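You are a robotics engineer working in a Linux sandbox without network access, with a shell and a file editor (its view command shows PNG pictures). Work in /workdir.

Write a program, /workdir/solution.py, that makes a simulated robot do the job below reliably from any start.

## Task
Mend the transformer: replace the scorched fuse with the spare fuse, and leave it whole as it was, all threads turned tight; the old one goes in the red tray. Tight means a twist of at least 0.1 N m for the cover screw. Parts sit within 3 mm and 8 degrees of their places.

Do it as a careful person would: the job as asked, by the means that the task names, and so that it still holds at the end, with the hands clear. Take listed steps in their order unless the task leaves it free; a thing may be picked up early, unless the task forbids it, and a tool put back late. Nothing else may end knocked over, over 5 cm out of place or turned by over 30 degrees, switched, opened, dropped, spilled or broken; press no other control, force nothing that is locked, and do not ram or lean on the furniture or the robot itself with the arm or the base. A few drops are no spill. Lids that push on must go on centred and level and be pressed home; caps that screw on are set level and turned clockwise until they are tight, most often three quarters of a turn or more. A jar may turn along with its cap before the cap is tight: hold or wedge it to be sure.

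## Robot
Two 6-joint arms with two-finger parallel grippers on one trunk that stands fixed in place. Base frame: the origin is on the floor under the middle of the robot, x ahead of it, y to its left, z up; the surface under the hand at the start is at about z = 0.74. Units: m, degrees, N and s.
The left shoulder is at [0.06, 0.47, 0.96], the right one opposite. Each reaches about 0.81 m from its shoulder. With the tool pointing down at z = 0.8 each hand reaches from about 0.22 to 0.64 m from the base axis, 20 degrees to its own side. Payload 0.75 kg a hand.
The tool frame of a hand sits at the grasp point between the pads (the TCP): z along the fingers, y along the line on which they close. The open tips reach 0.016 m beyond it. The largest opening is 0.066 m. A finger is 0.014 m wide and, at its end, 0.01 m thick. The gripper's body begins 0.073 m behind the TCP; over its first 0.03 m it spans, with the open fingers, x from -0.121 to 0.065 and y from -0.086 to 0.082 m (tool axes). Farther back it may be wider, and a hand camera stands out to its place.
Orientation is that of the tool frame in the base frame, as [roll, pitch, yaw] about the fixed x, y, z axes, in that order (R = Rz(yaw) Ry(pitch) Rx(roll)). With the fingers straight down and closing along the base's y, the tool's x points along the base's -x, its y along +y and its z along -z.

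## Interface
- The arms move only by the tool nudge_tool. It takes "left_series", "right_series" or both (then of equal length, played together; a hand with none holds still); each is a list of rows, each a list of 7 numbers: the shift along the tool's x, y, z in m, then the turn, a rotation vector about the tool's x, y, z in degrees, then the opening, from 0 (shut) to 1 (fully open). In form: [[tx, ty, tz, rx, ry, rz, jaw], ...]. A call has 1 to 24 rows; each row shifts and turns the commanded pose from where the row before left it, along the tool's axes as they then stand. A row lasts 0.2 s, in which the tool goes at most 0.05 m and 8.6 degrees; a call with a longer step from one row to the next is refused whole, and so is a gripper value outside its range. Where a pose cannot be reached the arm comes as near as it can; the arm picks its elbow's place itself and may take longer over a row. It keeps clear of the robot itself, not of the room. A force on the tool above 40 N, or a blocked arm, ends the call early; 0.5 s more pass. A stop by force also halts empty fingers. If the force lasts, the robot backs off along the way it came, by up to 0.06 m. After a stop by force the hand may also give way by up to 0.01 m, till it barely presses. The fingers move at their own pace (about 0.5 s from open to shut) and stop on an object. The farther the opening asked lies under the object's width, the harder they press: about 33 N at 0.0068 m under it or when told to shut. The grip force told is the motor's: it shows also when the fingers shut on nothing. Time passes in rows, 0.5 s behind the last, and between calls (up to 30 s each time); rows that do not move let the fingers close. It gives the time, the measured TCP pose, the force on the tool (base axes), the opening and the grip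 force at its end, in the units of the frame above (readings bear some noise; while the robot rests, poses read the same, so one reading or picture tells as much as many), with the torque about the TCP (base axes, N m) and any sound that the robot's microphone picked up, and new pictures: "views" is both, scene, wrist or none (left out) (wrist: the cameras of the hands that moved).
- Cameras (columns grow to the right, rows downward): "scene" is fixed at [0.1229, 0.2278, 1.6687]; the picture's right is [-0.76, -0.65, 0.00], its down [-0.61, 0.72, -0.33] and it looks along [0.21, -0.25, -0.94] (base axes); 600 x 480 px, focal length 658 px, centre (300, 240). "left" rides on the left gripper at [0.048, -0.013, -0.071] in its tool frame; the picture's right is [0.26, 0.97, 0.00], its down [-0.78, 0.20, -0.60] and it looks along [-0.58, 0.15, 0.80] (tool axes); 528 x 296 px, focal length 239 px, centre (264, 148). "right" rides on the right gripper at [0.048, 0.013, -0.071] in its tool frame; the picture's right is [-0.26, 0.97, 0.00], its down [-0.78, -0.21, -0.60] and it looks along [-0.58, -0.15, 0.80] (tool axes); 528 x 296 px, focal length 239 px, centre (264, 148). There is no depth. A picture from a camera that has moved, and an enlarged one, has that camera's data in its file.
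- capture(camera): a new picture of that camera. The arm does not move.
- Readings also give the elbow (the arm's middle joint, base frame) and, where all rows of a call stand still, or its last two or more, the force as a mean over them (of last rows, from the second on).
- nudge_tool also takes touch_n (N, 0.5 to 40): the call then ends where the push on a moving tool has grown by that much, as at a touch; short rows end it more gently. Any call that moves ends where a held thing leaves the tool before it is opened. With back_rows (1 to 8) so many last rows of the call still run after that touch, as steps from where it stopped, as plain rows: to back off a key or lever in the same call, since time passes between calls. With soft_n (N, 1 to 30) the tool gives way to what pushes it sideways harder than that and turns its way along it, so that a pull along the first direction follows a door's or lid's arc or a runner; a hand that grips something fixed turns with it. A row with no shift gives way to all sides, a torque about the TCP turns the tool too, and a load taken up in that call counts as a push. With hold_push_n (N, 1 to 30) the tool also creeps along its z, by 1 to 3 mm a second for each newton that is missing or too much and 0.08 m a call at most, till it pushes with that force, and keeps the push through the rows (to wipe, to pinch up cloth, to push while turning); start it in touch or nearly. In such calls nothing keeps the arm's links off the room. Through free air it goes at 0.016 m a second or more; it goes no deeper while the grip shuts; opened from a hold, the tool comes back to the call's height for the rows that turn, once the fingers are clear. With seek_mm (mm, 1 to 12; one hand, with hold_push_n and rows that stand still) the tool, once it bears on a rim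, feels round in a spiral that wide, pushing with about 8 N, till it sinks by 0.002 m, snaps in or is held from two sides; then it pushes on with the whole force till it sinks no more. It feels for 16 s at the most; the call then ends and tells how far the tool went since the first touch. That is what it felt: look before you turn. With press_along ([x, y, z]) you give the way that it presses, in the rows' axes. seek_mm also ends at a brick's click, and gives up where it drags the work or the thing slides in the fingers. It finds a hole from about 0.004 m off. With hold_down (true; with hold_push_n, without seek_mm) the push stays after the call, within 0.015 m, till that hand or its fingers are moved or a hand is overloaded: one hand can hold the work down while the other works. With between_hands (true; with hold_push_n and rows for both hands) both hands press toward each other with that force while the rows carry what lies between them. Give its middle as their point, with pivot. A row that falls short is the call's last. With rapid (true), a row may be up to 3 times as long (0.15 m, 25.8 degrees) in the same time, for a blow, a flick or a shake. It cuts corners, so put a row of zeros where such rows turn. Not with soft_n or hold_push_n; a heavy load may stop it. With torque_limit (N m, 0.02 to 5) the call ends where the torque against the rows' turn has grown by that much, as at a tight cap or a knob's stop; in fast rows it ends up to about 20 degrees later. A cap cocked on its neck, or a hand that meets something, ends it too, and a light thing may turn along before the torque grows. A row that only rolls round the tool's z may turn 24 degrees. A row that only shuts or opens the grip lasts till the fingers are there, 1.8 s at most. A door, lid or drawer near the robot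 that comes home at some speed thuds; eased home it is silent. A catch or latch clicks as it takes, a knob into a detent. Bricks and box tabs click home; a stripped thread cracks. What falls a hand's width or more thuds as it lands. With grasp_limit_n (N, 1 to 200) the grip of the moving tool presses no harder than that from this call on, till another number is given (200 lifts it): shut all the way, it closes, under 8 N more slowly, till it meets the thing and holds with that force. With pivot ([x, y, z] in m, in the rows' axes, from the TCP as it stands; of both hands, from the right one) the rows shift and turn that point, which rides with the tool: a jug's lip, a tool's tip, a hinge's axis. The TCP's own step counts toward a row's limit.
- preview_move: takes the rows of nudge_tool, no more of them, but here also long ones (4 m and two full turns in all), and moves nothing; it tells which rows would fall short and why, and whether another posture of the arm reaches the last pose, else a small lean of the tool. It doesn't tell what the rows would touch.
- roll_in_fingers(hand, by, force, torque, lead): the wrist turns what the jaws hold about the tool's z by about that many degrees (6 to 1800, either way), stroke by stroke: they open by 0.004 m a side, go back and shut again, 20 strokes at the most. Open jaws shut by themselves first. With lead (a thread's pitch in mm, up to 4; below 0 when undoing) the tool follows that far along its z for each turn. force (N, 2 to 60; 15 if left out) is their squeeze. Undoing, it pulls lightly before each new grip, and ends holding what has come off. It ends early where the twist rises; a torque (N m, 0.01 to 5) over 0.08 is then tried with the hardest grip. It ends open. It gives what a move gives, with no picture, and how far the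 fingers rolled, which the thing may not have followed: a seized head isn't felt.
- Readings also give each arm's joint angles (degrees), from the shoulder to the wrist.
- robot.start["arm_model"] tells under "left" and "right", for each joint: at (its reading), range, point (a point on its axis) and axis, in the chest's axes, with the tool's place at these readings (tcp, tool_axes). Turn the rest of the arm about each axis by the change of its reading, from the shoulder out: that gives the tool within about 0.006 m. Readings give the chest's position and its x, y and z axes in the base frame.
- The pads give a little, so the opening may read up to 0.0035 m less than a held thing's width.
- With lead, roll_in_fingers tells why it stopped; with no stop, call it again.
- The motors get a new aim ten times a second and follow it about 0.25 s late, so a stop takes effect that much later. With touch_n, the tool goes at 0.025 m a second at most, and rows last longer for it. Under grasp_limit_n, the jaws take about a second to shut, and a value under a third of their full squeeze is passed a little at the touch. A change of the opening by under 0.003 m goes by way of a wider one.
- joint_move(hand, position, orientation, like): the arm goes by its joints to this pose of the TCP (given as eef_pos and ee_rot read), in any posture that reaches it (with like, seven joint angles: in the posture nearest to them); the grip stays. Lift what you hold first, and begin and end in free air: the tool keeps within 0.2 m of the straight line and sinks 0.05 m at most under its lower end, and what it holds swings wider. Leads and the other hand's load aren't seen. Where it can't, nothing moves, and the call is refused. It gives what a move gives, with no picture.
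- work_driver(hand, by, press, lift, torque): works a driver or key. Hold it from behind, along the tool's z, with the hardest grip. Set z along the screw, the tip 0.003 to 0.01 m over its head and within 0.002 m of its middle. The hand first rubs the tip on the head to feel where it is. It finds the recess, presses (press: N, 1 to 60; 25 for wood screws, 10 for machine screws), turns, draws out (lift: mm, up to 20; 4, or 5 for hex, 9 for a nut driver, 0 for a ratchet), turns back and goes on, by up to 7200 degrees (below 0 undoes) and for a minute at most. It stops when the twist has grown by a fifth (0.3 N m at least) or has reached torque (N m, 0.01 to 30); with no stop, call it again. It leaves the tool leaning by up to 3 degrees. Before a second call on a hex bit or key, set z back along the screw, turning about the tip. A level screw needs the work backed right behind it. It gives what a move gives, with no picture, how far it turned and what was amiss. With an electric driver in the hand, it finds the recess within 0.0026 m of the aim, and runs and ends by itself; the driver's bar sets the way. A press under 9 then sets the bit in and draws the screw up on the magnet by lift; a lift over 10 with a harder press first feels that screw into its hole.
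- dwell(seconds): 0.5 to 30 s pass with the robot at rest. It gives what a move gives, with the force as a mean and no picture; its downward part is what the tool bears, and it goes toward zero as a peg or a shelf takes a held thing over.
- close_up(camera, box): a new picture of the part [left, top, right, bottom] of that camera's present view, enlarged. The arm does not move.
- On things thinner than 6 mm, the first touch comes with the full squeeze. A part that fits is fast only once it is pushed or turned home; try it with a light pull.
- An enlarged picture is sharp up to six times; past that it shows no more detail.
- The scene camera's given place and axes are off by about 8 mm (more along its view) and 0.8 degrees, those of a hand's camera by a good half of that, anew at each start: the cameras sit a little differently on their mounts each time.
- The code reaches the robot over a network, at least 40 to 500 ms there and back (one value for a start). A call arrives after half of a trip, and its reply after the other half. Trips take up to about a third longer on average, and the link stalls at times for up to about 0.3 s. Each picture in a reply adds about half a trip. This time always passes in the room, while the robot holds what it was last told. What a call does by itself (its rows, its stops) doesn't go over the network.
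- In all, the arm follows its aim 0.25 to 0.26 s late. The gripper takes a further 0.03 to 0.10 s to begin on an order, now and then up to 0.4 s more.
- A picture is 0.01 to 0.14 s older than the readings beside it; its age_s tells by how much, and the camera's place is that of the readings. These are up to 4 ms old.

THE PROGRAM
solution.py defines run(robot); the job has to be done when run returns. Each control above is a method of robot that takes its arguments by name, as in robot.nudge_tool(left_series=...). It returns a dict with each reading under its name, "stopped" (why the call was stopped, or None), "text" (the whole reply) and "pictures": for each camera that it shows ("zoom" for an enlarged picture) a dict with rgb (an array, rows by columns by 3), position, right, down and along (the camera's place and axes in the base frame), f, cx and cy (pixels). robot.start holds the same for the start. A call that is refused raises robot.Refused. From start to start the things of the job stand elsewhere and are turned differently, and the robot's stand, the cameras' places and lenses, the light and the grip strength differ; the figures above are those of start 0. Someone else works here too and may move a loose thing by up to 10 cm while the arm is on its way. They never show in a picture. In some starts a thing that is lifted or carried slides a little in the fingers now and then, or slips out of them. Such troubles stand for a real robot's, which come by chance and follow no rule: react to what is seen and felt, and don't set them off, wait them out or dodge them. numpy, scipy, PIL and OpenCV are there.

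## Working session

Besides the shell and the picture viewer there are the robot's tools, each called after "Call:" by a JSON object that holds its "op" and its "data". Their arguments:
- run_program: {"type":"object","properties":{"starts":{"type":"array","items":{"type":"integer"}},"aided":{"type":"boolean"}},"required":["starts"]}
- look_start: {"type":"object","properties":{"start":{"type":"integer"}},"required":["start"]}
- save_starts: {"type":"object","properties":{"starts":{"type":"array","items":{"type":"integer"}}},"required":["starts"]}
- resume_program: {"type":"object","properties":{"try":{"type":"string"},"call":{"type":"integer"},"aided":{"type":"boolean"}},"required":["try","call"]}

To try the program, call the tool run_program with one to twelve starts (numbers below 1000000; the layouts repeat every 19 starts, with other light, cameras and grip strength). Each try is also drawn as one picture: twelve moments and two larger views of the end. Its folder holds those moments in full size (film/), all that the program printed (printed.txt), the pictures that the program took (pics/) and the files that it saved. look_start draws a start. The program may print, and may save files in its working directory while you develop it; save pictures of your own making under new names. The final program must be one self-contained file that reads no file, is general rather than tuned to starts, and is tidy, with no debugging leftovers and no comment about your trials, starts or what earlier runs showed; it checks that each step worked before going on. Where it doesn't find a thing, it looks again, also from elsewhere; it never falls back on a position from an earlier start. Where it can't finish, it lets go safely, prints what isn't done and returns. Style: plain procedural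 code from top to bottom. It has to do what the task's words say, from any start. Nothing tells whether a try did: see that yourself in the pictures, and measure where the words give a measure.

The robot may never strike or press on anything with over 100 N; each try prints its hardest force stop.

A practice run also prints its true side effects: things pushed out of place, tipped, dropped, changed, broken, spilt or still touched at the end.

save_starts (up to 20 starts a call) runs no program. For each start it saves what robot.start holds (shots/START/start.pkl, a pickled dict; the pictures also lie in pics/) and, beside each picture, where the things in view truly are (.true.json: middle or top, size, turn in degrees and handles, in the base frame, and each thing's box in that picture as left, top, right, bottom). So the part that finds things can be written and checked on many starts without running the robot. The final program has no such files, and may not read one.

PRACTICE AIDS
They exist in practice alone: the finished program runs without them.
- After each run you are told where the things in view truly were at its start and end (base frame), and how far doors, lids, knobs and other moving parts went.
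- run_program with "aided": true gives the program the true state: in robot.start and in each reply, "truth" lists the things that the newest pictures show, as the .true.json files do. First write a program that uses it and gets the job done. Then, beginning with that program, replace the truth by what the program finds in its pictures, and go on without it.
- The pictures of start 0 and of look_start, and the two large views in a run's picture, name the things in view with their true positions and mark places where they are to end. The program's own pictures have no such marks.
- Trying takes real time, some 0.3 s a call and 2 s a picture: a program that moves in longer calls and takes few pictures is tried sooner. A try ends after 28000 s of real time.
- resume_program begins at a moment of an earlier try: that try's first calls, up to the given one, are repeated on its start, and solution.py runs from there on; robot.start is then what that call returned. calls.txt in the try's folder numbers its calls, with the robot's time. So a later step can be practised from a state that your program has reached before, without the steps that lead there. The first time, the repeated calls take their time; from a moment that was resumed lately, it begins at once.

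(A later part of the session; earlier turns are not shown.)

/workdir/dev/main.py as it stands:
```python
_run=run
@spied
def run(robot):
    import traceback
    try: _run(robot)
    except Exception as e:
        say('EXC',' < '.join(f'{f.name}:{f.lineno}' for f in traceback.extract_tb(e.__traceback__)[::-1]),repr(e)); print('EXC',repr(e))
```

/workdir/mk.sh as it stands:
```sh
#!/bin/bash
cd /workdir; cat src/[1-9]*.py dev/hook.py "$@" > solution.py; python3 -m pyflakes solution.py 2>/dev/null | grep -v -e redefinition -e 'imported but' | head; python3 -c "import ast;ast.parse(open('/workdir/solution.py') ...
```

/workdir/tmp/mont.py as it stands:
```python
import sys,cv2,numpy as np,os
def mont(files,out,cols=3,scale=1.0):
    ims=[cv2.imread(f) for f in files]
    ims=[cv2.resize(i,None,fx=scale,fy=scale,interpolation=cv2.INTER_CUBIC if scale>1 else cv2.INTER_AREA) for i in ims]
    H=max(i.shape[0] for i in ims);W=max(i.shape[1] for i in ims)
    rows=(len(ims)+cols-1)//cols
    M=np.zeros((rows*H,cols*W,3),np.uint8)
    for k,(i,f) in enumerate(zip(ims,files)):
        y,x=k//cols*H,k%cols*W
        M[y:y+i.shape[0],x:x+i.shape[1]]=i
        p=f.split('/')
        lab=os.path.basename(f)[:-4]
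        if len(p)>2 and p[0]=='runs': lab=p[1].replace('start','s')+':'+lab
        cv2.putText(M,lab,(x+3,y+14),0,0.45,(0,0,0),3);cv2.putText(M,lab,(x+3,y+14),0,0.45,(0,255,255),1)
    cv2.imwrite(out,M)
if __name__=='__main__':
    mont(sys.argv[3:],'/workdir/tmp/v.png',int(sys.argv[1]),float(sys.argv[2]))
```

```bash
cd /workdir; cat src/80_fuse.py | grep -v '#D$'
```

```text
# ---------------------------------------------------------------- the fuses

HOLDER = placed(BASE, inv(SEAT))  # the base, seen from the fuse's place in it
PITCHES = (0, 10, 20, 30)


def seat_grip(hand):
    """The tool's pose at the clips, in the base's frame."""
    return max((SEAT @ turn(z=flip) @ fuse_grip() for flip in (0, 180)),
               key=lambda G: ease(hand, S["place"]["base"] @ G, ["base", "scorched", "spare"]))


def find_base(hand):
    """Fix the pose of the open base; it shows which end of the transformer is which."""
    grip = best_grip(hand, "base", COVER_GRIP)
    travel(hand, within_reach(hand, S["place"]["base"] @ shift(z=0.06) @ grip @ shift(x=0.04)), OPEN)
    view = hand_view(hand)
    X, share = max((locate(view, BASE, S["place"]["base"] @ turn(z=flip), 0.02, tilt=2) for flip in (0, 180)),
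                   key=lambda f: f[1])
    if share < 0.45:
        survey(["base"])
        approach(hand, "base", seat_grip(hand))
    else:
        remember("base", X)
    travel(hand, S["place"]["base"] @ shift(z=0.05) @ seat_grip(hand), OPEN)
    pinpoint(hand, "base", BASE, 0.008, square_up=True)
    pinpoint(hand, "base", BASE, 0.003)


def close_on_fuse(hand, name, model, grip, opening):
    """Come down on the fuse, checking by eye where it lies between the fingers, and shut them."""
    travel(hand, shift(z=0.035) @ S["place"][name] @ grip, opening)
    X = pinpoint(hand, name, model, 0.02)
    settle(hand, shift(z=0.013) @ X @ grip, 1.5 * MM)
    X = pinpoint(hand, name, model, 0.004)
    move(hand, shift(z=2 * MM) @ X @ grip, step=0.012)
    for _ in range(4):
        X = pinpoint(hand, name, model, 0.002, close_view(hand, X[:3, 3], 0.06))
        miss = (inv(X @ grip) @ tool(hand))[:3, 3]
        if abs(miss[0]) < 1.5 * MM and abs(miss[1]) < 2.5 * MM and miss[2] > -1.5 * MM:
            break
        if "robot's body" in S["now"]["text"]:
            S["trunk"] += [6 * MM, 0]
            raise Failed(f"the trunk keeps the hand from the {name} fuse")
        sink(hand, X @ grip, tries=1)
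    play(hand, [(STILL, 0.22), (STILL, SHUT)])
    if not 7 * MM < width(hand) < 11.5 * MM:
        raise Failed(f"the fingers missed the {name} fuse")
    S["ground"][hand] = X[2, 3] - {"table": 5.3, "rest": 24, "clips": 32}[S["where"][name]] * MM
    take_load(hand, name, X @ turn(z=0 if grip[0, 0] > 0 else 180))


def fuse_in_hand(hand, margin=0.0):
    """The fuse's pose in the tool's frame; a new one is taken if it matches the view better by the margin."""
    check_grip(hand)
    name, held = S["load"][hand]
    guess = tool(hand) @ held
    view = close_view(hand, guess[:3, 3], 0.06)
    kept = fit([view], PLAIN_FUSE, guess, [0.2 * MM] * 3 + [0.1, 0.5, 0.5], (2,))[1]
    spread = [3 * MM, 0.4 * MM, 3 * MM, 0.1, 5, 1]
    fits = [fit([view], PLAIN_FUSE, guess @ shift(x * MM, 0, z * MM), spread, (5, 3, 2, 2))
            for x in range(-12, 13, 4) for z in (0, -3)]
    X, share = max(fits, key=lambda f: f[1] - 10 * norm(f[0][:3, 3] - guess[:3, 3]))
    if share >= max(0.75, kept + margin):
        S["load"][hand] = (name, inv(tool(hand)) @ X)
    return S["load"][hand][1]


def pull_fuse(hand, name):
    """Draw a fuse out of the clips, a little at a time, since the light base comes up with it at first."""
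    find_base(hand)
    S["place"][name] = S["place"]["base"] @ SEAT
    model = (FUSE if name == "spare" else DARK_FUSE) + HOLDER
    close_on_fuse(hand, name, model, inv(SEAT) @ seat_grip(hand) @ shift(z=-MM), AJAR)
    start = tool(hand)
    for _ in range(6):
        rise_by(hand, 0.007)
        if heard("pop"):
            break
    else:
        X, share = locate(hand_view(hand), BASE, S["place"]["base"], 0.012)
        if share < 0.47 or X[2, 3] > S["place"]["base"][2, 3] + 8 * MM:
            move(hand, start, step=0.005, touch_n=20)
            set_jaws(hand, AJAR)
            raise Failed(f"the base comes up with the {name} fuse")
    rise_by(hand, 0.035)
    check_grip(hand)


def find_rest(hand, grip):
    approach(hand, "rest", grip)
    travel(hand, past_trunk(shift(z=0.05) @ S["place"]["rest"] @ grip, S["place"]["rest"][:3, 3]))
    pinpoint(hand, "rest", REST, 0.012, square_up=True)


def draw_out_rest():
    """If the spare lies too near the trunk for a hand, slide its rest a little away under the shut fingertips."""
    hand = min(HANDS, key=lambda h: stretch(h, S["place"]["rest"] @ DOWN))

    def lacking():
        return shortfall(hand, "rest", [(S["place"]["rest"] @ fuse_grip(), AJAR)], ["rest", "spare"])

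    for _ in range(3):
        if lacking() < 5 * MM:
            return
        touches = [shift(38 * MM, 0, TIPS - 12 * MM) @ turn(z=yaw) @ DOWN for yaw in range(0, 360, 30)]
        touch = max(touches, key=lambda G: ease(hand, S["place"]["rest"] @ G, ["rest", "spare"]))
        find_rest(hand, touch)
        distance = lacking()
        settle(hand, shift(z=0.022) @ S["place"]["rest"] @ touch, 2 * MM, opening=0.05)
        move(hand, shift(z=0.004) @ S["place"]["rest"] @ touch, step=0.01)
        play(hand, [(STILL, 0.05)] * 6, hold_push_n=4)
        remember("rest", drag(hand, "rest", distance, 4) @ S["place"]["rest"])
        rise_by(hand, 0.05)
        find_rest(hand, touch)


def pick_fuse(hand, name, pitch):
    """Lift a fuse off its rest or off the table."""
    if S["where"][name] == "rest":
        model = REST
        find_rest(hand, best_grip(hand, "rest", fuse_grip(pitch), ["spare"]))
    else:
        model = PLAIN_FUSE if name == "spare" else BROWN_FUSE
        approach(hand, name, best_grip(hand, name, fuse_grip(pitch)))
    close_on_fuse(hand, name, model, best_grip(hand, name, fuse_grip(pitch), ["rest"]), AJAR)
    rise_by(hand, 0.04)
    fuse_in_hand(hand)


def take_fuse(hand, name, pitch=0):
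    """Pick up a fuse from where it is thought to be. After two misses there, it is looked for elsewhere."""
    try:
        if S["where"][name] == "clips":
            pull_fuse(hand, name)
        else:
            pick_fuse(hand, name, pitch)
    except Failed:
        S["misses"] += hand not in S["load"]
        if S["misses"] == 2:
            regroup()
            home, S["misses"] = S["home"][name], 0
            loose = S["where"][name] == home and recognise(name, overview(*OVERVIEWS[0]))
            S["where"][name] = "table" if loose else home
            remember("rest", S["place"]["rest"])
        raise
    S["misses"] = 0


def lay_fuse(hand, X):
    """Lay the held fuse on the table at the pose X."""
    name, held = S["load"][hand]
    X = max((X @ turn(z=flip) for flip in (0, 180)), key=lambda Y: ease(hand, Y @ inv(held), [name]))
    X[2, 3] = S["ground"][hand] + 5.3 * MM
    travel(hand, shift(z=0.04) @ X @ inv(held), ignore=[name])
    check_grip(hand)
    settle(hand, shift(z=0.018) @ X @ inv(held), 2 * MM)
    move(hand, shift(z=0.004) @ X @ inv(held), step=0.01)
    play(hand, [(STILL, SHUT)] * 5, hold_push_n=2, press_along=list(tool(hand)[2, :3] * -1))
    play(hand, [(STILL, 0.2), (STILL, NARROW), (STILL, AJAR)])
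    S["place"][name], S["where"][name], S["home"][name] = X, "table", "table"
    del S["load"][hand]
    rise_by(hand, 0.05)


def drop_in_tray(hand):
    """Let the old fuse go low inside the tray; False if this hand cannot get there."""
    held = S["load"][hand][1]
    if release_pose(hand, held)[0] < 0:
        return False
    look_at_tray(hand)
    score, T = release_pose(hand, held)
    if score < 0:
        return False
    travel(hand, within_reach(hand, shift(z=0.035) @ T, 0.592), ignore=["scorched"])
    move(hand, T, step=0.012)
    check_grip(hand)
    set_jaws(hand, NARROW, 3)
    S["place"]["scorched"], S["where"]["scorched"] = level(T[:2, 3], TABLE + 5.3 * MM, 0), "table"
    del S["load"][hand]
    rise_by(hand, 0.05, SHUT)
    return True


def bin_old_fuse(hand):
    """Take the old fuse to the tray, by way of the table and the other hand if it must be."""
    if S["where"]["scorched"] != "tray" and not fallen_in_tray():
        if S["where"]["scorched"] == "table":
            hand, pitch = fetcher("scorched")
            take_fuse(hand, "scorched", pitch)
        else:
            take_fuse(hand, "scorched")
        if not drop_in_tray(hand):
            other = HANDS[hand == "left"]
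            _, spot, pitch = max(((*relay_place(hand, other, p, "scorched"), p) for p in (0, 10, 20)),
                                 key=lambda option: option[0] - 4e-4 * option[2])
            lay_fuse(hand, spot)
            hand = other
            take_fuse(hand, "scorched", pitch)
            if not drop_in_tray(hand):
                raise Failed("the tray is out of reach")
        if not tray_filled(look_at_tray(hand)) and not tray_filled_from_above():
            raise Failed("the scorched fuse is not in the tray")
    S["where"]["scorched"] = "tray"
    S["place"].pop("scorched", None)


def tray_filled_from_above():
    """Look into the tray from other sides, since its near wall hides a strip of its floor."""
    return any(recognise("tray", [view]) and tray_filled(view) for view in overview(*OVERVIEWS[0]))


def fallen_in_tray():
    """Whether the old fuse, last known to be let go or lost near the tray, is in it."""
    if S["where"]["scorched"] != "table":
        return False
    return norm(S["place"]["scorched"][:2, 3] - S["place"]["tray"][:2, 3]) < 0.09 and tray_filled_from_above()


def ease_at_fuse(hand, name, pitch):
    grip = best_grip(hand, name, fuse_grip(pitch), ["rest"])
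    return ease(hand, S["place"][name] @ grip, [name, "rest"])


def fetcher(name):
    """The hand and the pitch with which a fuse is easiest to pick up."""
    return max(((hand, pitch) for hand in HANDS for pitch in PITCHES),
               key=lambda way: ease_at_fuse(way[0], name, way[1]) - 6e-4 * way[1])


def bring_spare(hand):
    """If the hand cannot take the spare upright where it lies, move it to where it can."""
    if S["where"]["spare"] == "rest":
        draw_out_rest()
    if ease_at_fuse(hand, "spare", 0) > 0.005:
        return
    options = []
    for carrier in HANDS:
        for pitch in PITCHES:
            if ease_at_fuse(carrier, "spare", pitch) > 0:
                score, spot = relay_place(hand, carrier, pitch, "spare")
                options.append((min(score, ease_at_fuse(carrier, "spare", pitch)) - 6e-4 * pitch, carrier, pitch, spot))
    score, carrier, pitch, spot = max(options, key=lambda option: option[0], default=(-1, None, None, None))
    if score < -0.03:
        raise Failed("the spare fuse is out of reach")
    take_fuse(carrier, "spare", pitch)
    lay_fuse(carrier, spot)


def press_in(hand):
    """Set one end of the fuse in its clip, slide it up to the stop, level it and press; True if it snaps."""
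    grip = seat_grip(hand) @ shift(z=11.5 * MM) @ DOWN
    travel(hand, S["place"]["base"] @ grip @ shift(z=0.045) @ inv(S["load"][hand][1]), ignore=["spare"])
    held = fuse_in_hand(hand, 0.15)
    if abs(held[0, 3]) > 3.8 * MM:
        raise Failed("the spare fuse is not held by its middle")
    side = 1 if held[0, 3] > 0 else -1

    def aim(along, height):
        return S["place"]["base"] @ grip @ shift(along * side * MM, 0, height * MM) @ turn(y=-8 * side) @ inv(held)

    def along():
        return (inv(S["place"]["base"] @ grip) @ tool(hand) @ held)[0, 3] * side

    pinpoint(hand, "base", BASE, 0.012)
    settle(hand, aim(3, 30), 2 * MM)
    pinpoint(hand, "base", BASE, 0.004)
    move(hand, aim(3, 16), step=0.008)
    pinpoint(hand, "base", BASE, 0.002)
    sink(hand, aim(3, 11))
    creep(hand, aim(3, 4), step=1.5 * MM)
    snapped = heard("snap")
    for _ in range(4):
        if along() > -1.2 * MM and not snapped:
            creep(hand, aim(-2.2, 3), step=1.5 * MM)
            snapped = heard("snap")
    levelling = [(held @ turn(y=2 * min(k, 4) * side) @ inv(held), SHUT) for k in range(1, 10)]
    for path, force in ((levelling, 8), ([(STILL, SHUT)] * 8, 20), ([(STILL, SHUT)] * 8, 1)):
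        play(hand, path, hold_push_n=force)
        snapped = snapped or heard("snap")
    return snapped


def insert_spare(hand):
    if S["where"]["spare"] != "clips":
        bring_spare(hand)
        find_base(hand)
    zero, S["snapped"] = S["zero"][hand].copy(), False
    take_fuse(hand, "spare")
    S["zero"][hand] = zero
    for _ in range(3):
        if press_in(hand):
            break
        rise_by(hand, 0.02)
    else:
        raise Failed("the spare fuse did not snap in")
    set_jaws(hand, NARROW)
    S["where"]["spare"] = S["home"]["spare"] = "clips"
    del S["load"][hand]
    rise_by(hand, 0.04)
    S["snapped"] = not heard("pop")


def spare_seated(hand):
    """Whether the spare has snapped into the clips and is seen to lie there."""
    if not S["snapped"]:
        return False
    find_base(hand)
    seat = S["place"]["spare"] = S["place"]["base"] @ SEAT
    view = close_view(hand, seat[:3, 3], 0.06)
    X, share = fit([view], PLAIN_FUSE + placed(HOLDER, STILL, outlined=False), seat, [1 * MM] * 3 + [0.1, 5, 5])
    return share > 0.3 and norm(X[:3, 3] - seat[:3, 3]) < 4 * MM


def fit_spare(hand):
    if not spare_seated(hand):
        insert_spare(hand)
        if not spare_seated(hand):
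            raise Failed("the spare fuse does not lie in its clips")
    del S["place"]["spare"]
```

```bash
cd /workdir; cat dev/mont.py; grep -n . runs/078_start250/calls.txt | sed -n '330,420p' | cut -c1-110 | awk 'NR%1==0' | grep -iE "capture|close|views" | head -50; ls runs/078_start250/pics | grep png | tr '\n' ' ' | cut -c1-3500
```

```text
import sys,glob,cv2,numpy as np
run,cols,scale=sys.argv[1],int(sys.argv[2]),float(sys.argv[3])
d=glob.glob(f'/workdir/runs/{run}*/')[0]
ims=[]
for n in sys.argv[4:]:
    for f in sorted(glob.glob(f'{d}pics/{int(n):03d}_*.png')):
        im=cv2.imread(f); im=cv2.resize(im,(int(528*scale),int(296*scale)),interpolation=cv2.INTER_AREA)
        cv2.putText(im,f.split('/')[-1][:-4],(4,14),0,0.45,(0,255,255),1); ims.append(im)
while len(ims)%cols: ims.append(ims[0]*0)
cv2.imwrite('/workdir/tmp/v.png',np.vstack([np.hstack(ims[i:i+cols]) for i in range(0,len(ims),cols)]))
331:331 616.9 s capture
333:333 619.8 s capture
335:335 622.3 s capture
338:338 627.4 s capture
340:340 629.9 s capture
343:343 643.5 s capture
345:345 649.3 s capture
347:347 652.1 s capture
349:349 654.6 s capture
352:352 659.8 s capture
354:354 662.3 s capture
357:357 677.1 s capture
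359:359 683.5 s capture
361:361 686.4 s capture
363:363 688.9 s capture
366:366 694.0 s capture
368:368 696.5 s capture
371:371 710.6 s capture
375:375 719.1 s capture
377:377 722.0 s capture
379:379 724.5 s capture
382:382 730.1 s capture
384:384 732.5 s capture
387:387 746.7 s capture
389:389 750.7 s capture
390:390 752.2 s capture
392:392 756.5 s capture
394:394 762.3 s capture
396:396 768.1 s capture
398:398 771.1 s capture
400:400 773.6 s capture
403:403 778.8 s capture
405:405 781.2 s capture
408:408 797.1 s capture
410:410 803.4 s capture
412:412 806.3 s capture
414:414 808.7 s capture
417:417 814.0 s capture
419:419 816.5 s capture
000_left.png 000_right.png 000_scene.png 006_scene.png 008_left.png 011_left.png 015_right.png 017_right.png 022_right.png 024_right.png 025_zoom.png 028_right.png 030_right.png 031_zoom.png 036_right.png 037_zoom.png 046_right.png 047_zoom.png 056_right.png 057_zoom.png 065_right.png 066_zoom.png 074_right.png 075_zoom.png 083_right.png 084_zoom.png 091_right.png 092_zoom.png 100_right.png 101_zoom.png 108_right.png 109_zoom.png 117_right.png 118_zoom.png 127_right.png 128_zoom.png 138_right.png 139_zoom.png 142_right.png 143_zoom.png 145_right.png 147_right.png 151_right.png 153_right.png 156_right.png 159_right.png 162_right.png 167_right.png 170_right.png 174_right.png 176_right.png 178_right.png 179_right.png 181_right.png 183_right.png 186_zoom.png 188_zoom.png 195_right.png 198_scene.png 200_left.png 202_left.png 205_right.png 208_scene.png 210_left.png 212_left.png 215_right.png 218_scene.png 220_left.png 222_left.png 225_right.png 227_scene.png 229_left.png 231_left.png 243_right.png 245_scene.png 247_left.png 249_left.png 252_right.png 254_right.png 258_right.png 260_scene.png 262_left.png 264_left.png 267_right.png 269_right.png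 273_right.png 275_right.png 277_right.png 279_zoom.png 281_zoom.png 283_zoom.png 285_zoom.png 289_zoom.png 291_right.png 298_right.png 301_left.png 304_left.png 306_left.png 309_left.png 311_zoom.png 313_zoom.png 316_zoom.png 326_right.png 328_right.png 329_right.png 331_right.png 333_right.png 335_scene.png 337_left.png 339_left.png 342_right.png 344_right.png 348_right.png 350_right.png 352_scene.png 354_left.png 356_left.png 359_right.png 361_right.png 364_right.png 367_right.png 368_right.png 370_right.png 372_scene.png 374_left.png 376_left.png 379_right.png 381_right.png 384_right.png 386_scene.png 388_left.png 390_left.png 393_right.png 395_right.png 398_right.png 400_scene.png 402_left.png 404_left.png 407_right.png 409_right.png 412_right.png 416_scene.png 418_left.png 420_left.png 423_right.png 425_right.png 428_right.png 430_right.png 431_right.png 433_right.png 436_right.png 438_scene.png 440_left.png 442_left.png 445_right.png 447_right.png 450_right.png 452_scene.png 454_left.png 456_left.png 459_right.png 461_right.png 464_right.png 466_scene.png 468_left.png 470_left.png 473_right.png 475_right.png 478_right.png 480_right.png 481_right.png 483_right.png 485_right.png 488_scene.png 490_left.png 492_left.png 495_right.png 497_right.png 500_right.png 502_scene.png 504_left.png 506_left.png 509_right.png 511_right.png 514_right.png 518_scene.png 520_left.png 522_left.png 525_right.png 527_right.png 530_right.png 532_right.png 533_right.png 535_right.png 537_right.png 539_scene.png 541_left.png 543_left.png 546_right.png 548_right.png 551_right.png 553_scene.png 555_left.png 557_left.png 560_right.png 562_right.png 565_right.png 567_scene.png 569_left.png 571_left.png 574_right.png 576_right.png 579_right.png 581_right.png 582_right.png 584_right.png 586_right.png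 588_scene.png 590_left.png 592_left.png 595_right.png 597_right.png 600_right.png 602_scene.png 604_left.png 606_left.png 609_right.png 611_right.png 614_right.png 618_scene.png 620_left.png 622_left.png 625_right.png 627_right.png 
```

```bash
cd /workdir; python3 dev/mont.py 078_start250 3 0.8 195 205 215 225 243 291 333 348 350 364 367 368 370 384 398
```

```text
(no output)
```

View /workdir/tmp/v.png

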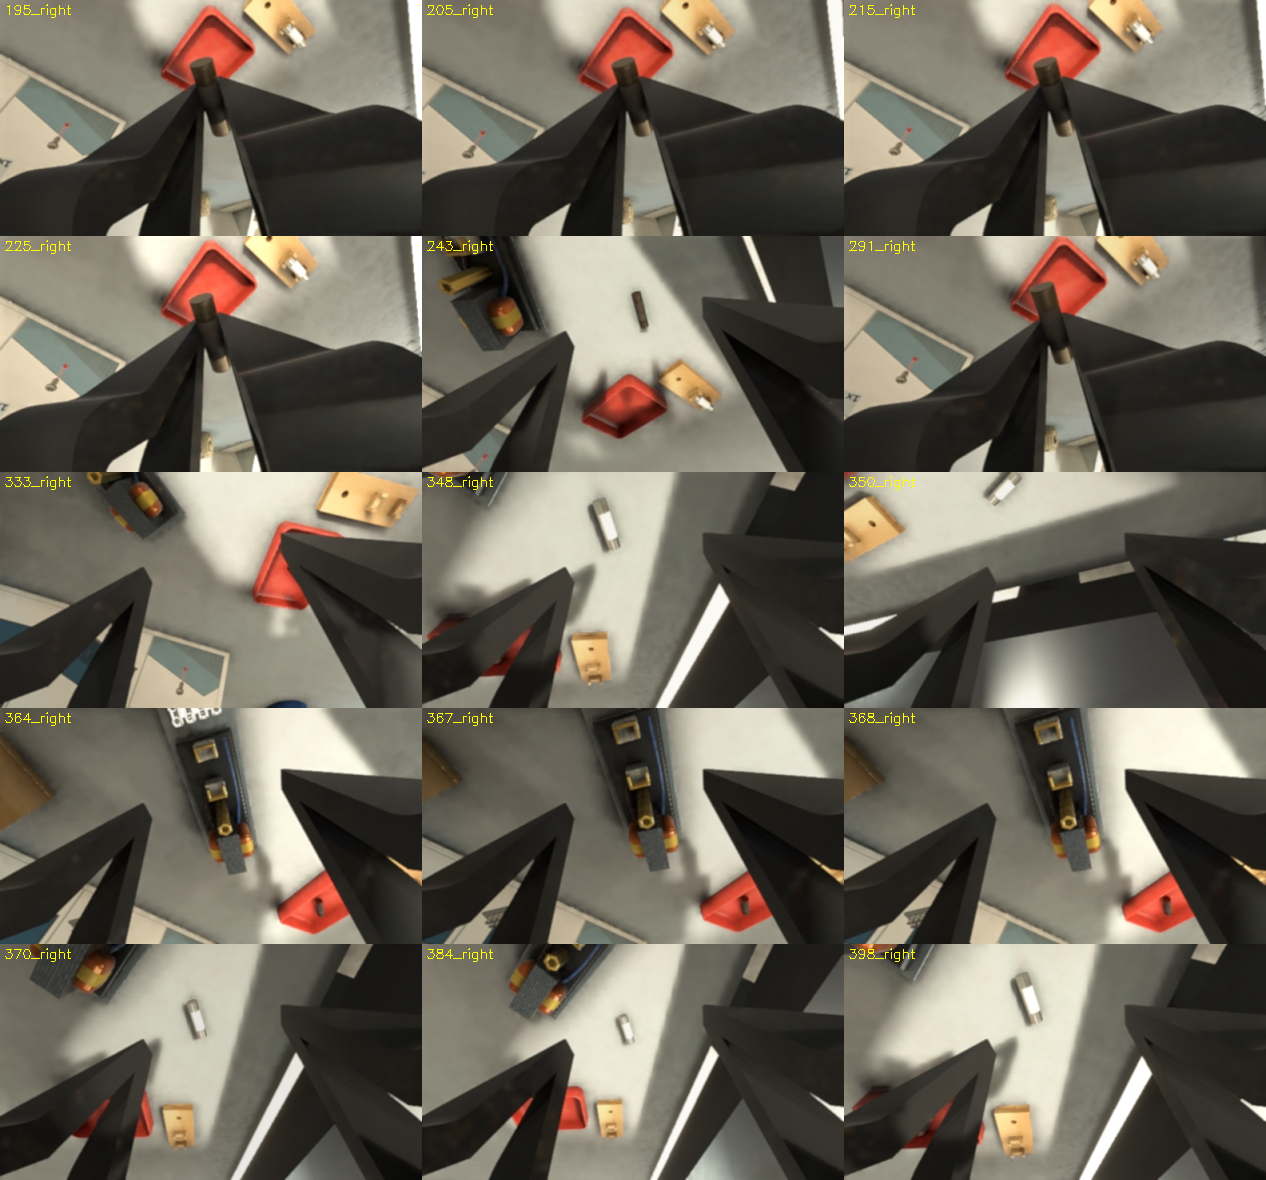

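```bash
cd /workdir; cat dev/hook.py; ls -t dev | head -14; cat $(ls -t dev/i*.py | head -1); cat src/30_vision.py | sed -n 1,225p
```

```text
import pickle, time
np.set_printoptions(precision=2,suppress=True,linewidth=200)
K=np.array([1e3,1e3,1e3,57.3,57.3,57.3])
DEV=dict(n=0,truth={},views=[],n0=0)
class Spy:
    def __init__(s,r):
        s.r=r; s.start=r.start; s.Refused=r.Refused; s.see(r.start)
    def see(s,x):
        for t in x.get('truth',[]):
            if 'centre' in t: DEV['truth'][t['name']]=dict(t,n=DEV['n'])
    def __getattr__(s,k):
        f=getattr(s.r,k)
        def g(**kw):
            x=f(**kw)
            if k!='preview_move': DEV['n']+=1
            s.see(x); return x
        return g
_make_view=make_view
def make_view(picture,camera,tool=None,width=0.0):
    v=_make_view(picture,camera,tool,width); v['n']=DEV['n']+DEV['n0']
    if tool is not None or picture['rgb'].shape[0]==480: DEV['views'].append(dict(n=v['n'],picture={k:picture[k] for k in('rgb','f','cx','cy')},camera=camera,tool=tool,width=width))
    return v
def say(*a):
    with open('out.txt','a') as f: print(DEV['n']+DEV['n0'],f"t{S['now']['clock']:.0f}" if 'now' in S else '',*[round(x,3) if isinstance(x,float) else x for x in a],file=f)
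def note(**kw): DEV.setdefault('notes',[]).append(dict(n=DEV['n']+DEV['n0'],**kw))
def tr(*names):
    return ' '.join(f"[{n} {t['centre']} y{t['yaw']:.0f} t{t['tilt']}{'' if t['n']>=DEV['n']-1 else ' old'}]" for n in names for k,t in DEV['truth'].items() if k.endswith(n) or k.startswith(n+' fuse'))
def st(h): return f"F={reading(h,'force')} Tz={reading(h,'ft_torque')[2]} w={width(h)*1e3:.1f} {' '.join(S.get('sounds',[]))}"
def off(A,B): return (untwist(inv(A)@B)*K).round(1)
def mark(name,**kw):
    pickle.dump(dict(S={k:v for k,v in S.items() if k not in('robot','now')},n=DEV['n']+DEV['n0'],**kw),open(f'state_{name}.pkl','wb')); say('MARK',name)
def resume(robot,run,name):
    D=pickle.load(open(f'/workdir/runs/{run}/state_{name}.pkl','rb')); S.update(D['S']); S['robot']=robot; S['now']=robot.start; DEV['n0']=D['n']; return D
def dump(): pickle.dump(dict(views=DEV['views'],notes=DEV.get('notes',[])),open('views.pkl','wb'))
def spied(f):
    def g(robot):
        try: f(Spy(robot))
        finally: dump()
    return g
def shorts(hand):
    for l in S['now']['text'].split('\n'):
        if 'out of reach' in l: say('SHORT',hand,l[l.find('can:')+4:][:150],reading(hand,'joint angles'),reading(hand,'eef_pos'))
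r3.py
r2.py
r1.py
i7.py
i6.py
i5.py
i4.py
i3.py
i2.py
g17.py
i1.py
g16.py
g15.py
g14.py
import sys,re; sys.argv=sys.argv[:1]
exec(open('/workdir/dev/sv.py').read().split("if __name__")[0])
data=pickle.load(open('/workdir/tmp/scorched.pkl','rb')); R=[];W=[]
for d in data:
    if (d['run']=='076_start214' and d['n']>236) or (d['run']=='059_start143' and d['n']>462): continue
    v=make_view(d['picture'],d['camera'],d['tool'],d['width']); dist=norm(d['camera'][:3,3]-d['p'])
    if not in_sight(v,project(v,d['p'][None]))[0] or dist<.15: continue
    ss=sightings(v,'scorched'); s=max([s[0] for s in ss if norm(s[1][:2,3]-d['p'][:2])<.035]+[0]); f=max([s[0] for s in ss if norm(s[1][:2,3]-d['p'][:2])>=.035]+[0])
    (R if dist<.3 else W).append(f'{s:.2f}/{f:.2f}')
print(*R); print(*W)
# ---------------------------------------------------------------- pictures

def nominal_mount(hand):
    side = 1 if hand == "right" else -1
    right, along = np.array([-0.2560 * side, 0.9667, 0]), np.array([-0.5762, -0.1526 * side, 0.8029])
    axes = Rotation.from_matrix(np.c_[right, np.cross(along, right), along]).as_matrix()
    return frame(axes, (0.048, 0.013 * side, -0.071))


def pixels(view, points):
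    """Where points given in the camera's frame lie in the picture."""
    return points[..., :2] / np.maximum(points[..., 2:], 0.004) * view["f"] + [view["cx"] - 0.5, view["cy"] - 0.5]


def project(view, points):
    return pixels(view, at(inv(view["camera"]), points))


def ground(view, uv, z):
    """Where the ray through a pixel meets the height z."""
    ray = view["camera"][:3, :3] @ [(uv[0] + 0.5 - view["cx"]) / view["f"], (uv[1] + 0.5 - view["cy"]) / view["f"], 1]
    eye = view["camera"][:3, 3]
    return eye + ray * (z - eye[2]) / min(ray[2], -1e-3)


def sample(image, uv):
    grid = np.asarray(uv, np.float32).reshape(-1, uv.shape[-2], 2)
    values = cv2.remap(image, grid[..., 0], grid[..., 1], cv2.INTER_LINEAR, borderMode=cv2.BORDER_REPLICATE)
    return values.reshape(uv.shape[:-1] + image.shape[2:])


def fill_hull(mask, uv):
    cv2.fillConvexPoly(mask, cv2.convexHull(np.round(uv).clip(-1e4, 1e4).astype(np.int32)), 1)


def make_view(picture, camera, tool=None, width=0.0):
    """A picture with its colours scaled so that the table is a grey of 1, and with the fingers masked."""
    view = dict(rgb=picture["rgb"], f=picture["f"], cx=picture["cx"], cy=picture["cy"], camera=camera, tool=tool)
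    rgb = cv2.GaussianBlur(picture["rgb"].astype(np.float32), (0, 0), 0.8)
    few = rgb[::4, ::4].reshape(-1, 3)
    total = few.sum(1).clip(1)
    greyish = (abs(few[:, 0] - few[:, 2]) < 0.11 * total) & (total > 150) & (total < 690)
    colour = rgb / (np.median(few[greyish], 0) if greyish.sum() > 200 else np.float32(110))
    view["colour"] = colour
    view["traits"] = np.dstack([0.7 * colour[..., 0] + 0.3 * colour[..., 1] - colour[..., 2], 0.6 * colour.mean(2)])
    hidden = np.zeros(rgb.shape[:2], np.uint8)
    if tool is not None:
        for side in (1, -1):
            fill_hull(hidden, project(view, at(tool, finger_tip(width, side, 62))))
    view["hidden"] = cv2.dilate(hidden, np.ones((7, 7), np.uint8))
    return view


def in_sight(view, uv):
    rows, columns = view["hidden"].shape
    seen = (uv[:, 0] > 3) & (uv[:, 0] < columns - 4) & (uv[:, 1] > 3) & (uv[:, 1] < rows - 4)
    seen[seen] = view["hidden"][uv[seen, 1].astype(int), uv[seen, 0].astype(int)] == 0
    return seen


def outward(normals, points):
    """Picture normals at points of the camera's frame, as directions square to the line of sight."""
    return np.c_[normals, -(normals * points[:, :2]).sum(1) / points[:, 2]]


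def silhouette(view, T, part, spacing):
    """Points on the outline of one part, which T takes to the camera's frame, and their picture normals."""
    V = part["points"]
    C = at(T, V)
    uv = pixels(view, C)
    hull = cv2.convexHull(uv.astype(np.float32), returnPoints=False).ravel()
    a, b = hull, np.roll(hull, -1)
    length = norm(uv[b] - uv[a], axis=1)
    count = np.minimum(length / spacing + 0.7, 60).astype(int) * (np.minimum(C[a, 2], C[b, 2]) > 0.005)
    count *= np.minimum(a, b) < part.get("free_corners", len(V))
    edge = np.repeat(np.arange(len(a)), count)
    along = (np.arange(len(edge)) - (np.cumsum(count) - count)[edge] + 0.5) / count[edge]
    points = V[a][edge] + along[:, None] * (V[b] - V[a])[edge]
    normals = unit(uv[b] - uv[a])[edge][:, ::-1] * [1, -1]
    return points + part["r"] * unit(outward(normals, at(T, points))) @ T[:3, :3], normals


def first_hit(model, eye, rays):
    """Which part each ray meets first; -1 for none."""
    nearest, index = np.full(len(rays), np.inf), np.full(len(rays), -1)
    for i, part in enumerate(model):
        slope = rays @ part["planes"][:, :3].T
        t = -(part["planes"][:, :3] @ eye + part["planes"][:, 3]) / np.where(abs(slope) < 1e-12, 1e-12, slope)
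        enter, leave = np.where(slope < 0, t, 0).max(1), np.where(slope >= 0, t, np.inf).min(1)
        hit = (enter < leave) & (enter < nearest)
        nearest[hit], index[hit] = enter[hit], i
    return index


def contours(view, X, model, spacing=3.0, everywhere=False):
    """The edges that the model shows at the pose X: points, picture normals and the change of warmth
    and lightness to be expected across them (zeros where any change will do)."""
    T = inv(view["camera"]) @ X
    outlines = [(i, *silhouette(view, T, part, spacing)) for i, part in enumerate(model) if part["outlined"]]
    owner = np.concatenate([np.full(len(points), i) for i, points, _ in outlines])
    points, normals = np.vstack([o[1] for o in outlines]), np.vstack([o[2] for o in outlines])
    C = at(T, points)
    side, eye = unit(outward(normals, C)), inv(T)[:3, 3]
    inner = first_hit(model, eye, (C - 0.3 * MM * side) @ T[:3, :3])
    outer = first_hit(model, eye, (C + 0.8 * MM * side) @ T[:3, :3])
    warm = np.array([WARMTH.get(part["stuff"], 0) for part in model] + [0])
    light = np.array([LIGHTNESS.get(part["stuff"], 2) for part in model] + [2])
    warmer, lighter = np.sign(warm[inner] - warm[outer]), np.sign(light[inner] - light[outer])
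    expected = np.c_[warmer, lighter * (warmer == 0)]
    keep = (inner == owner) & (expected.any(1) | (outer < 0))
    if not everywhere:
        keep &= in_sight(view, pixels(view, C))
    return points[keep], normals[keep], expected[keep]


def contrast(inside, outside, expected, light=None):
    change = (inside - outside) / (((inside + outside)[..., 1:] / 2 if light is None else light) + 0.3)
    return np.where(expected.any(-1), (change * expected).sum(-1), norm(change, axis=-1))


def find_edges(view, uv, normals, expected, reach):
    """The offset along each normal to the best edge within reach (px), and its strength."""
    t = np.arange(-np.ceil(reach) - 1, np.ceil(reach) + 1.01, 0.5)
    values = sample(view["traits"], uv[:, None] + normals[:, None] * t[:, None])
    g, t = contrast(values[:, :-4], values[:, 4:], expected[:, None], values[..., 1:].mean(1, keepdims=True)), t[2:-2]
    i, k = np.arange(len(uv)), np.argmax(g * (1 - 0.5 * (t / reach) ** 2), 1).clip(1, len(t) - 2)
    for _ in range(2):
        k = (k + (g[i, k + 1] > g[i, k]) - (g[i, k - 1] > g[i, k]).astype(int)).clip(1, len(t) - 2)
    a, b, c = g[i, k - 1], g[i, k], g[i, k + 1]
    offset = t[k] + 0.5 * np.clip(0.5 * (a - c) / np.minimum(a - 2 * b + c, -1e-9), -1, 1)
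    return offset, b * (b >= np.maximum(a, c))


def fit(views, model, guess, spread, reaches=(8, 5, 3, 2, 2), edges=contours):
    """Move the model from the guess until its edges lie on those of the views.

    spread: how far the guess may be off (m and degrees, along and about the model's axes).
    Returns the pose and the share of the model's edges that were found."""
    prior = np.diag(1 / np.r_[spread[:3], np.radians(spread[3:])] ** 2)
    X, found, total = guess, 0, 0
    for reach in reaches:
        matches, total = [], 0
        for view in views:
            points, normals, expected = edges(view, X, model)
            total += len(points)
            if len(points):
                zoom = max(1, view["f"] / 240) ** (0.8 if reach > 3 else 0.4) if view["tool"] is not None else 1
                uv = project(view, at(X, points))
                offset, strength = find_edges(view, uv, normals, expected, reach * zoom)
                k = strength > 0.03
                uv = uv + offset[:, None] * normals
                matches.append((view, points[k], normals[k], uv[k], zoom, np.minimum(strength[k] / 0.12, 1)))
        for _ in range(4):
            A, b, found = prior.copy(), -prior @ untwist(inv(guess) @ X), 0
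            for view, points, normals, uv, zoom, weight in matches:
                T = inv(view["camera"]) @ X
                C = at(T, points)
                miss = ((uv - pixels(view, C)) * normals).sum(1) / zoom
                slope = (outward(normals, C) * view["f"] / zoom / C[:, 2:]) @ T[:3, :3]
                J = np.c_[slope, np.cross(points, slope)]
                w = weight / (1 + (miss / (0.3 * reach)) ** 2) ** 2 * min(1, 3 / reach)
                A += J.T @ (J * w[:, None])
                b += J.T @ (w * miss)
                found += (abs(miss) < 0.9).sum()
            X = X @ twist(np.linalg.solve(A, b))
    return X, found / max(total, 20)


def search(view, model, guess, radius, yaws=(0,), scales=(1,)):
    """Try the model at the given turns all around the guess; returns the best pose and its score."""
    centre = np.vstack([part["points"] for part in model]).mean(0)
    C = at(inv(view["camera"]) @ guess, centre)
    if C[2] < 0.02:
        return guess, 0.0
    span = radius * view["f"] / C[2]
    step = max(1.5, span / 14)
    grid = np.arange(-span, span + 0.1, step)
    offsets = np.array([(u, v) for u in grid for v in grid if np.hypot(u, v) <= span + 0.1])
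    traits = cv2.GaussianBlur(view["traits"], (0, 0), 0.4 * step)
    visible = cv2.copyMakeBorder(1 - view["hidden"][1:-1, 1:-1], 1, 1, 1, 1, cv2.BORDER_CONSTANT).astype(np.float32)
    size = np.ptp(project(view, at(guess, np.vstack([part["points"] for part in model]))), axis=0).max()
    eye, best = view["camera"][:3, 3], (0.0, guess, offsets[0] * 0)
    for yaw in yaws:
        for scale in scales:
            X = guess @ shift(*centre) @ turn(z=yaw) @ shift(*-centre)
            X = shift(*(at(X, centre) - eye) * (1 / scale - 1)) @ X
            points, normals, expected = contours(view, X, model, max(2.0, size / 30), everywhere=True)
            if len(points) < 6:
                continue
            uv = project(view, at(X, points)) + offsets[:, None]
            g = contrast(sample(traits, uv - step * normals), sample(traits, uv + step * normals), expected)
            g = np.clip(g / 0.2, -0.5, 1) * np.where(expected.any(1), 1, 0.4)
            score = (g * sample(visible, uv)).mean(1)
            if score.max() > best[0]:
                best = (score.max(), X, offsets[score.argmax()])
    score, X, offset = best
    middle = at(X, centre)
    return shift(*ground(view, project(view, middle) + offset, middle[2]) - middle) @ X, score


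def finger_edges(view, X, model):
    T = inv(view["camera"]) @ X
    points, normals = (np.vstack(a) for a in zip(*[silhouette(view, T, part, 3.0) for part in model]))
    return points, normals, np.tile([0, -1], (len(points), 1))


def calibrate(pictures, hand, width):
    """The hand camera's place on the gripper, from where the fingertips show in its pictures."""
    mount = nominal_mount(hand)
    view = make_view(dict(pictures[0], rgb=np.mean([p["rgb"] for p in pictures], 0)), mount)
    tips = [dict(points=finger_tip(width, side, 22), r=0.0, free_corners=4) for side in (1, -1)]
    points, normals, expected = finger_edges(view, np.eye(4), tips)
    uv = project(view, points)
    offsets = np.array([(u, v) for u in range(-40, 41, 2) for v in range(-40, 41, 2)])
    C, fits = at(inv(mount), points).mean(0), []
    for scale in np.arange(0.79, 1.34, 0.03):
        moved = (uv - uv.mean(0)) * scale + uv.mean(0) + offsets[:, None]
        g = contrast(sample(view["traits"], moved - 2 * normals), sample(view["traits"], moved + 2 * normals), expected)
        du, dv = offsets[np.minimum(g, 0.2).mean(1).argmax()]
        guess = shift(*mount[:3, :3] @ ((C + np.array([du, dv, 0]) * C[2] / view["f"]) / scale - C))
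        fits.append(fit([view], tips, guess, [6 * MM] * 3 + [0.3] * 3, (5, 4, 3, 2, 2), finger_edges))
    X, share = max(fits, key=lambda f: f[1])
    return inv(X) @ mount, share
```

```bash
cd /workdir; ./mk.sh dev/main.py; du -sh runs; df -h /workdir | tail -1
```

```text
20G	runs
/dev/vda        252G   21G   61G  26% /
```

Call:
{"op": "run_program", "data": {"starts": [250], "aided": true}}

```text
start 250: the program ran to its end; ended at 574 s after 310 calls; force stops 0; side effects: none; picture: runs/079_start250/film.png
truly, at the start (base frame, m): transformer base middle [0.349, -0.131, 0.768], turned -126.0 degrees; blue transformer cover middle [0.357, -0.12, 0.772], turned -126.0 degrees; spare fuse middle [0.291, 0.144, 0.764], turned -82.0 degrees; cover screw middle [0.357, -0.12, 0.796], turned -126.0 degrees; red tray top [0.392, 0.099, 0.744], turned -173.0 degrees; orange screwdriver middle [0.461, -0.312, 0.85], turned -128.0 degrees; red tray middle [0.392, 0.099, 0.752], turned -173.0 degrees; wooden fuse rest middle [0.294, 0.127, 0.751], turned -82.0 degrees; wooden tool stand middle [0.465, -0.307, 0.773], turned -122.0 degrees; transformer leaflet middle [0.66, -0.127, 0.873], turned -97.0 degrees
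truly, at the end (base frame, m): transformer base middle [0.347, -0.136, 0.768], turned -126.0 degrees; blue transformer cover middle [0.308, -0.296, 0.767], turned -112.0 degrees; spare fuse middle [0.296, 0.001, 0.745], turned -93.0 degrees; cover screw middle [0.309, -0.296, 0.791], turned -5.0 degrees; scorched fuse middle [0.405, 0.098, 0.749], turned -121.0 degrees; red tray top [0.392, 0.099, 0.744], turned -173.0 degrees; orange screwdriver middle [0.461, -0.312, 0.85], turned -128.0 degrees; wooden tool stand middle [0.465, -0.307, 0.773], turned -122.0 degrees; wooden fuse rest middle [0.293, 0.126, 0.751], turned -82.0 degrees; red tray middle [0.392, 0.099, 0.752], turned -173.0 degrees; cream cord switch middle [0.47, 0.6, 0.748], turned -20.0 degrees
fit_spare: cannot get a good look at the spare
fit_spare: the spare is not where it was
fit_spare: cannot get a good look at the spare
fit_spare: the spare fuse is out of reach
fit_spare: the spare fuse is out of reach
fit_spare: the spare fuse is out of reach
Not done: fit the spare fuse; put the cover back; tighten the cover screw; leave the transformer facing as it did
```

```bash
cd /workdir; dev/lg.sh 079_start250 "recognise|TROUBLE|MARK|locate" 170 | sed -n '/bin_old/,$p' | head -70; sed -n 1,67p src/20_models.py | grep -nE "FUSE|WARMTH|LIGHTNESS|def " ; grep -n "def locate" -A16 src/*.py; head -30 dev/sv.py
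```

```text
149 t258 MARK bin_old_fuse
151 t260 locate .363 [.9 -2.3 1.2 -.7 4. -.3]
151 t260 locate .697 [-1.2 2.6 .2 .2 .1 -.4]
153 t263 locate .689 [. -.8 .3 -.6 .3 .4]
154 t263 locate .667 [-.2 . .4 -.1 -. .1]
156 t267 locate .686 [.5 -.2 -.4 -.1 .1 .1]
158 t269 locate .637 [1. -.6 .1 . .4 .]
160 t271 locate .683 [.6 -.2 .7 .3 .7 -.3]
162 t274 locate .674 [-.1 .1 . .3 .7 -.1]
169 t284 recognise tray [(0.76)] [.4 .11 .76]
175 t294 recognise tray [(0.77)] [.4 .11 .76]
175 t294 MARK fit_spare
178 t307 recognise rest [(0.83), (0.03)] [.28 .13 .76]
180 t310 locate .929 [-3.8 2.3 -1.4 .4 -3.4 .3]
182 t312 locate .905 [.6 1.2 -.4 -. -. .2]
184 t314 locate .876 [.2 2. -.1 -.1 .2 .1]
186 t315 locate .823 [. .5 -.2 -.1 .4 -.1]
201 t338 locate .746 [7.5 .2 -.8 .4 -. -.1]
201 t338 locate .376 [-7.5 -.5 -4.2 -.5 2.5 -.4]
203 t342 locate .723 [.1 -.5 .6 -.3 .1 .3]
204 t342 locate .726 [-.4 .1 . -.1 .1 .]
206 t346 recognise spare [(0.71), (0.69), (0.13), (0.0), (0.0), (0.0)] [.18 -.01 .75]
208 t350 recognise spare [(0.0), (0.0), (0.0), (0.0), (0.0), (0.0)] [.3 .06 .74]
220 t372 recognise spare [(0.64), (0.63), (0.57), (0.52), (0.5), (0.48)] [.4 -.39 .74]
222 t382 recognise spare [(0.48), (0.48), (0.15), (0.0), (0.0), (0.0)] [.55 -.35 .75]
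234 t402 recognise spare [(0.67), (0.59), (0.58), (0.58), (0.46), (0.45)] [.4 -.36 .75]
236 t413 recognise spare [(0.0), (0.0), (0.0), (0.0), (0.0), (0.0)] [.26 -.33 .74]
248 t433 recognise spare [(0.66), (0.52), (0.52), (0.5), (0.48), (0.48)] [.29 .01 .75]
248 t433 TROUBLE fit_spare cannot get a good look at the spare [cover [.308, -.296, .767] y-112] [base [.347, -.136, .768] y-126] [screw [.309, -.296, .791] y-5] [spare [
250 t447 locate .748 [.6 .3 -.2 .8 -. -.5]
250 t447 locate .389 [2.7 -1. -3.4 -.3 3. -.7]
252 t450 locate .727 [-.3 -.5 .1 -.9 .1 .5]
253 t450 locate .713 [-.5 .1 .1 -. .1 .]
255 t455 recognise spare [(0.72), (0.7), (0.2), (0.13), (0.03), (0.0)] [.18 -.01 .74]
257 t460 recognise spare [(0.54), (0.0), (0.0), (0.0), (0.0)] [.19 -.01 .75]
259 t464 locate .385 [18.6 .6 .2 . -. -.2]
273 t487 recognise spare [(0.59), (0.49), (0.47), (0.45), (0.44), (0.42)] [.29 .01 .75]
273 t487 TROUBLE fit_spare the spare is not where it was [cover [.308, -.296, .767] y-112] [base [.347, -.136, .768] y-126] [screw [.309, -.296, .791] y-5] [spare [.296, 
275 t502 locate .72 [.5 .3 -.5 .9 -. -.5]
275 t502 locate .351 [2. -.8 -3.1 -.4 2.5 -.4]
277 t506 locate .738 [.2 -.3 1. -.8 .1 .6]
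278 t506 locate .718 [-.6 .1 .2 -.1 -. -.]
280 t511 recognise spare [(0.69), (0.69), (0.15), (0.0), (0.0), np.float32(0.0)] [.18 -.01 .75]
282 t515 recognise spare [(0.0), (0.0), (0.0), (0.0), (0.0)] [.38 -.05 .75]
294 t536 recognise spare [(0.6), (0.6), (0.58), (0.56), (0.55), (0.51)] [.29 .01 .75]
296 t550 recognise spare [(0.51), (0.37), (0.09), (0.0), (0.0), (0.0)] [.19 .02 .77]
298 t554 recognise spare [(0.36), (0.12), (0.0), (0.0)] [.27 .14 .75]
310 t574 recognise spare [(0.64), (0.6), (0.6), (0.59), (0.45), (0.42)] [.41 -.39 .74]
310 t574 TROUBLE fit_spare cannot get a good look at the spare [cover [.308, -.296, .767] y-112] [base [.347, -.136, .768] y-126] [screw [.309, -.296, .791] y-5] [spare [
310 t574 TROUBLE fit_spare the spare fuse is out of reach [cover [.308, -.296, .767] y-112] [base [.347, -.136, .768] y-126] [screw [.309, -.296, .791] y-5] [spare [.296,
310 t574 TROUBLE fit_spare the spare fuse is out of reach [cover [.308, -.296, .767] y-112] [base [.347, -.136, .768] y-126] [screw [.309, -.296, .791] y-5] [spare [.296,
310 t574 TROUBLE fit_spare the spare fuse is out of reach [cover [.308, -.296, .767] y-112] [base [.347, -.136, .768] y-126] [screw [.309, -.296, .791] y-5] [spare [.296,
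3:WARMTH = {"brass": 2, "copper": 2, "wood": 2, "red": 3, "orange": 3, "blue": -2}
4:LIGHTNESS = {"black": 0, "iron": 1, "plate": 2, "metal": 2, "white": 4}
7:def corners(x0, x1, y0, y1, z0, z1, r=0.0):
12:def prism(r, z0, z1, sides=20):
17:def solid(points, stuff, r=0.0, outlined=True):
24:def block(x0, x1, y0, y1, z0, z1, stuff, r=0.0, outlined=True):
28:def rounded_plan(x, y, r, z0, z1):
32:def placed(model, T, **changes):
36:def finger_tip(width, side, length):
57:FUSE = [solid(prism(r, x0, x1)[:, [2, 0, 1]], stuff)
59:PLAIN_FUSE = [solid(prism(5.2, -19, 19)[:, [2, 0, 1]], "metal")]  # for when its caps look as light as its body
60:DARK_FUSE = [solid(prism(5.2, -19, 19)[:, [2, 0, 1]], "black")]  # the scorched one, against its brass clips
61:BROWN_FUSE = [solid(prism(5.2, -19, 19)[:, [2, 0, 1]], "brass")]  # the same, against the table and its shadow
63:REST = BOARD + FUSE + [solid(prism(5.3, 19, 19.2)[:, [2, 0, 1]], "wood")]  # the fuse's end mirrors the board
src/50_arm.py:216:def locate(view, model, guess, radius, tilt=1.0, heave=4 * MM):
src/50_arm.py-217-    """Search round the guess, then fit; a weak fit is tried again from places nearby.
src/50_arm.py-218-    Returns the pose and the share of its edges found."""
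src/50_arm.py-219-    def best(starts):
src/50_arm.py-220-        spread = [max(radius, 4 * MM)] * 2 + [heave, tilt, tilt, 4]
src/50_arm.py-221-        return max((fit([view], model, X, spread) for X in starts), key=lambda f: f[1])
src/50_arm.py-222-
src/50_arm.py-223-    X, share = best([search(view, model, guess, radius, (-4, 0, 4))[0], guess])
src/50_arm.py-224-    if share < 0.8:
src/50_arm.py-225-        near = level(X[:2, 3], guess[2, 3], heading(guess))
src/50_arm.py-226-        Y, better = best([near @ shift(x * MM, 0, z * heave) for x in (-5, 0, 5) for z in (-1.2, 0, 1.2)])
src/50_arm.py-227-        if better > share + 0.05:
src/50_arm.py-228-            say("better", share, better, off(X, Y))  #D
src/50_arm.py-229-            X, share = Y, better
src/50_arm.py-230-    say("locate", share, off(guess, X)); note(model=model, X=X)  #D
src/50_arm.py-231-    return X, share
src/50_arm.py-232-
"sv.py run cols scale [n ...] : draw noted fits on the views"
exec(open('/workdir/dev/off.py').read())
def views(run):
    D=pickle.load(open(glob.glob(f'/workdir/runs/{run}*/views.pkl')[0],'rb'))
    return {d['n']:dict(make_view(d['picture'],d['camera'],d['tool'],d['width']),n=d['n']) for d in D['views']},D['notes']
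if __name__=='__main__':
    V,N=views(sys.argv[1]); s=float(sys.argv[3]); want=[int(a) for a in sys.argv[4:]] or list(V); ims=[]
    for n in want:
        v=V[n]; im=cv2.resize(v['rgb'],None,fx=s,fy=s,interpolation=cv2.INTER_CUBIC)
        for t in N:
            if t['n']==n and 'model' in t: draw(v,t['X'],eval(t['model']) if isinstance(t['model'],str) else t['model'],s,im)
        ims.append(label(im,n))
    show(ims,int(sys.argv[2]))
```

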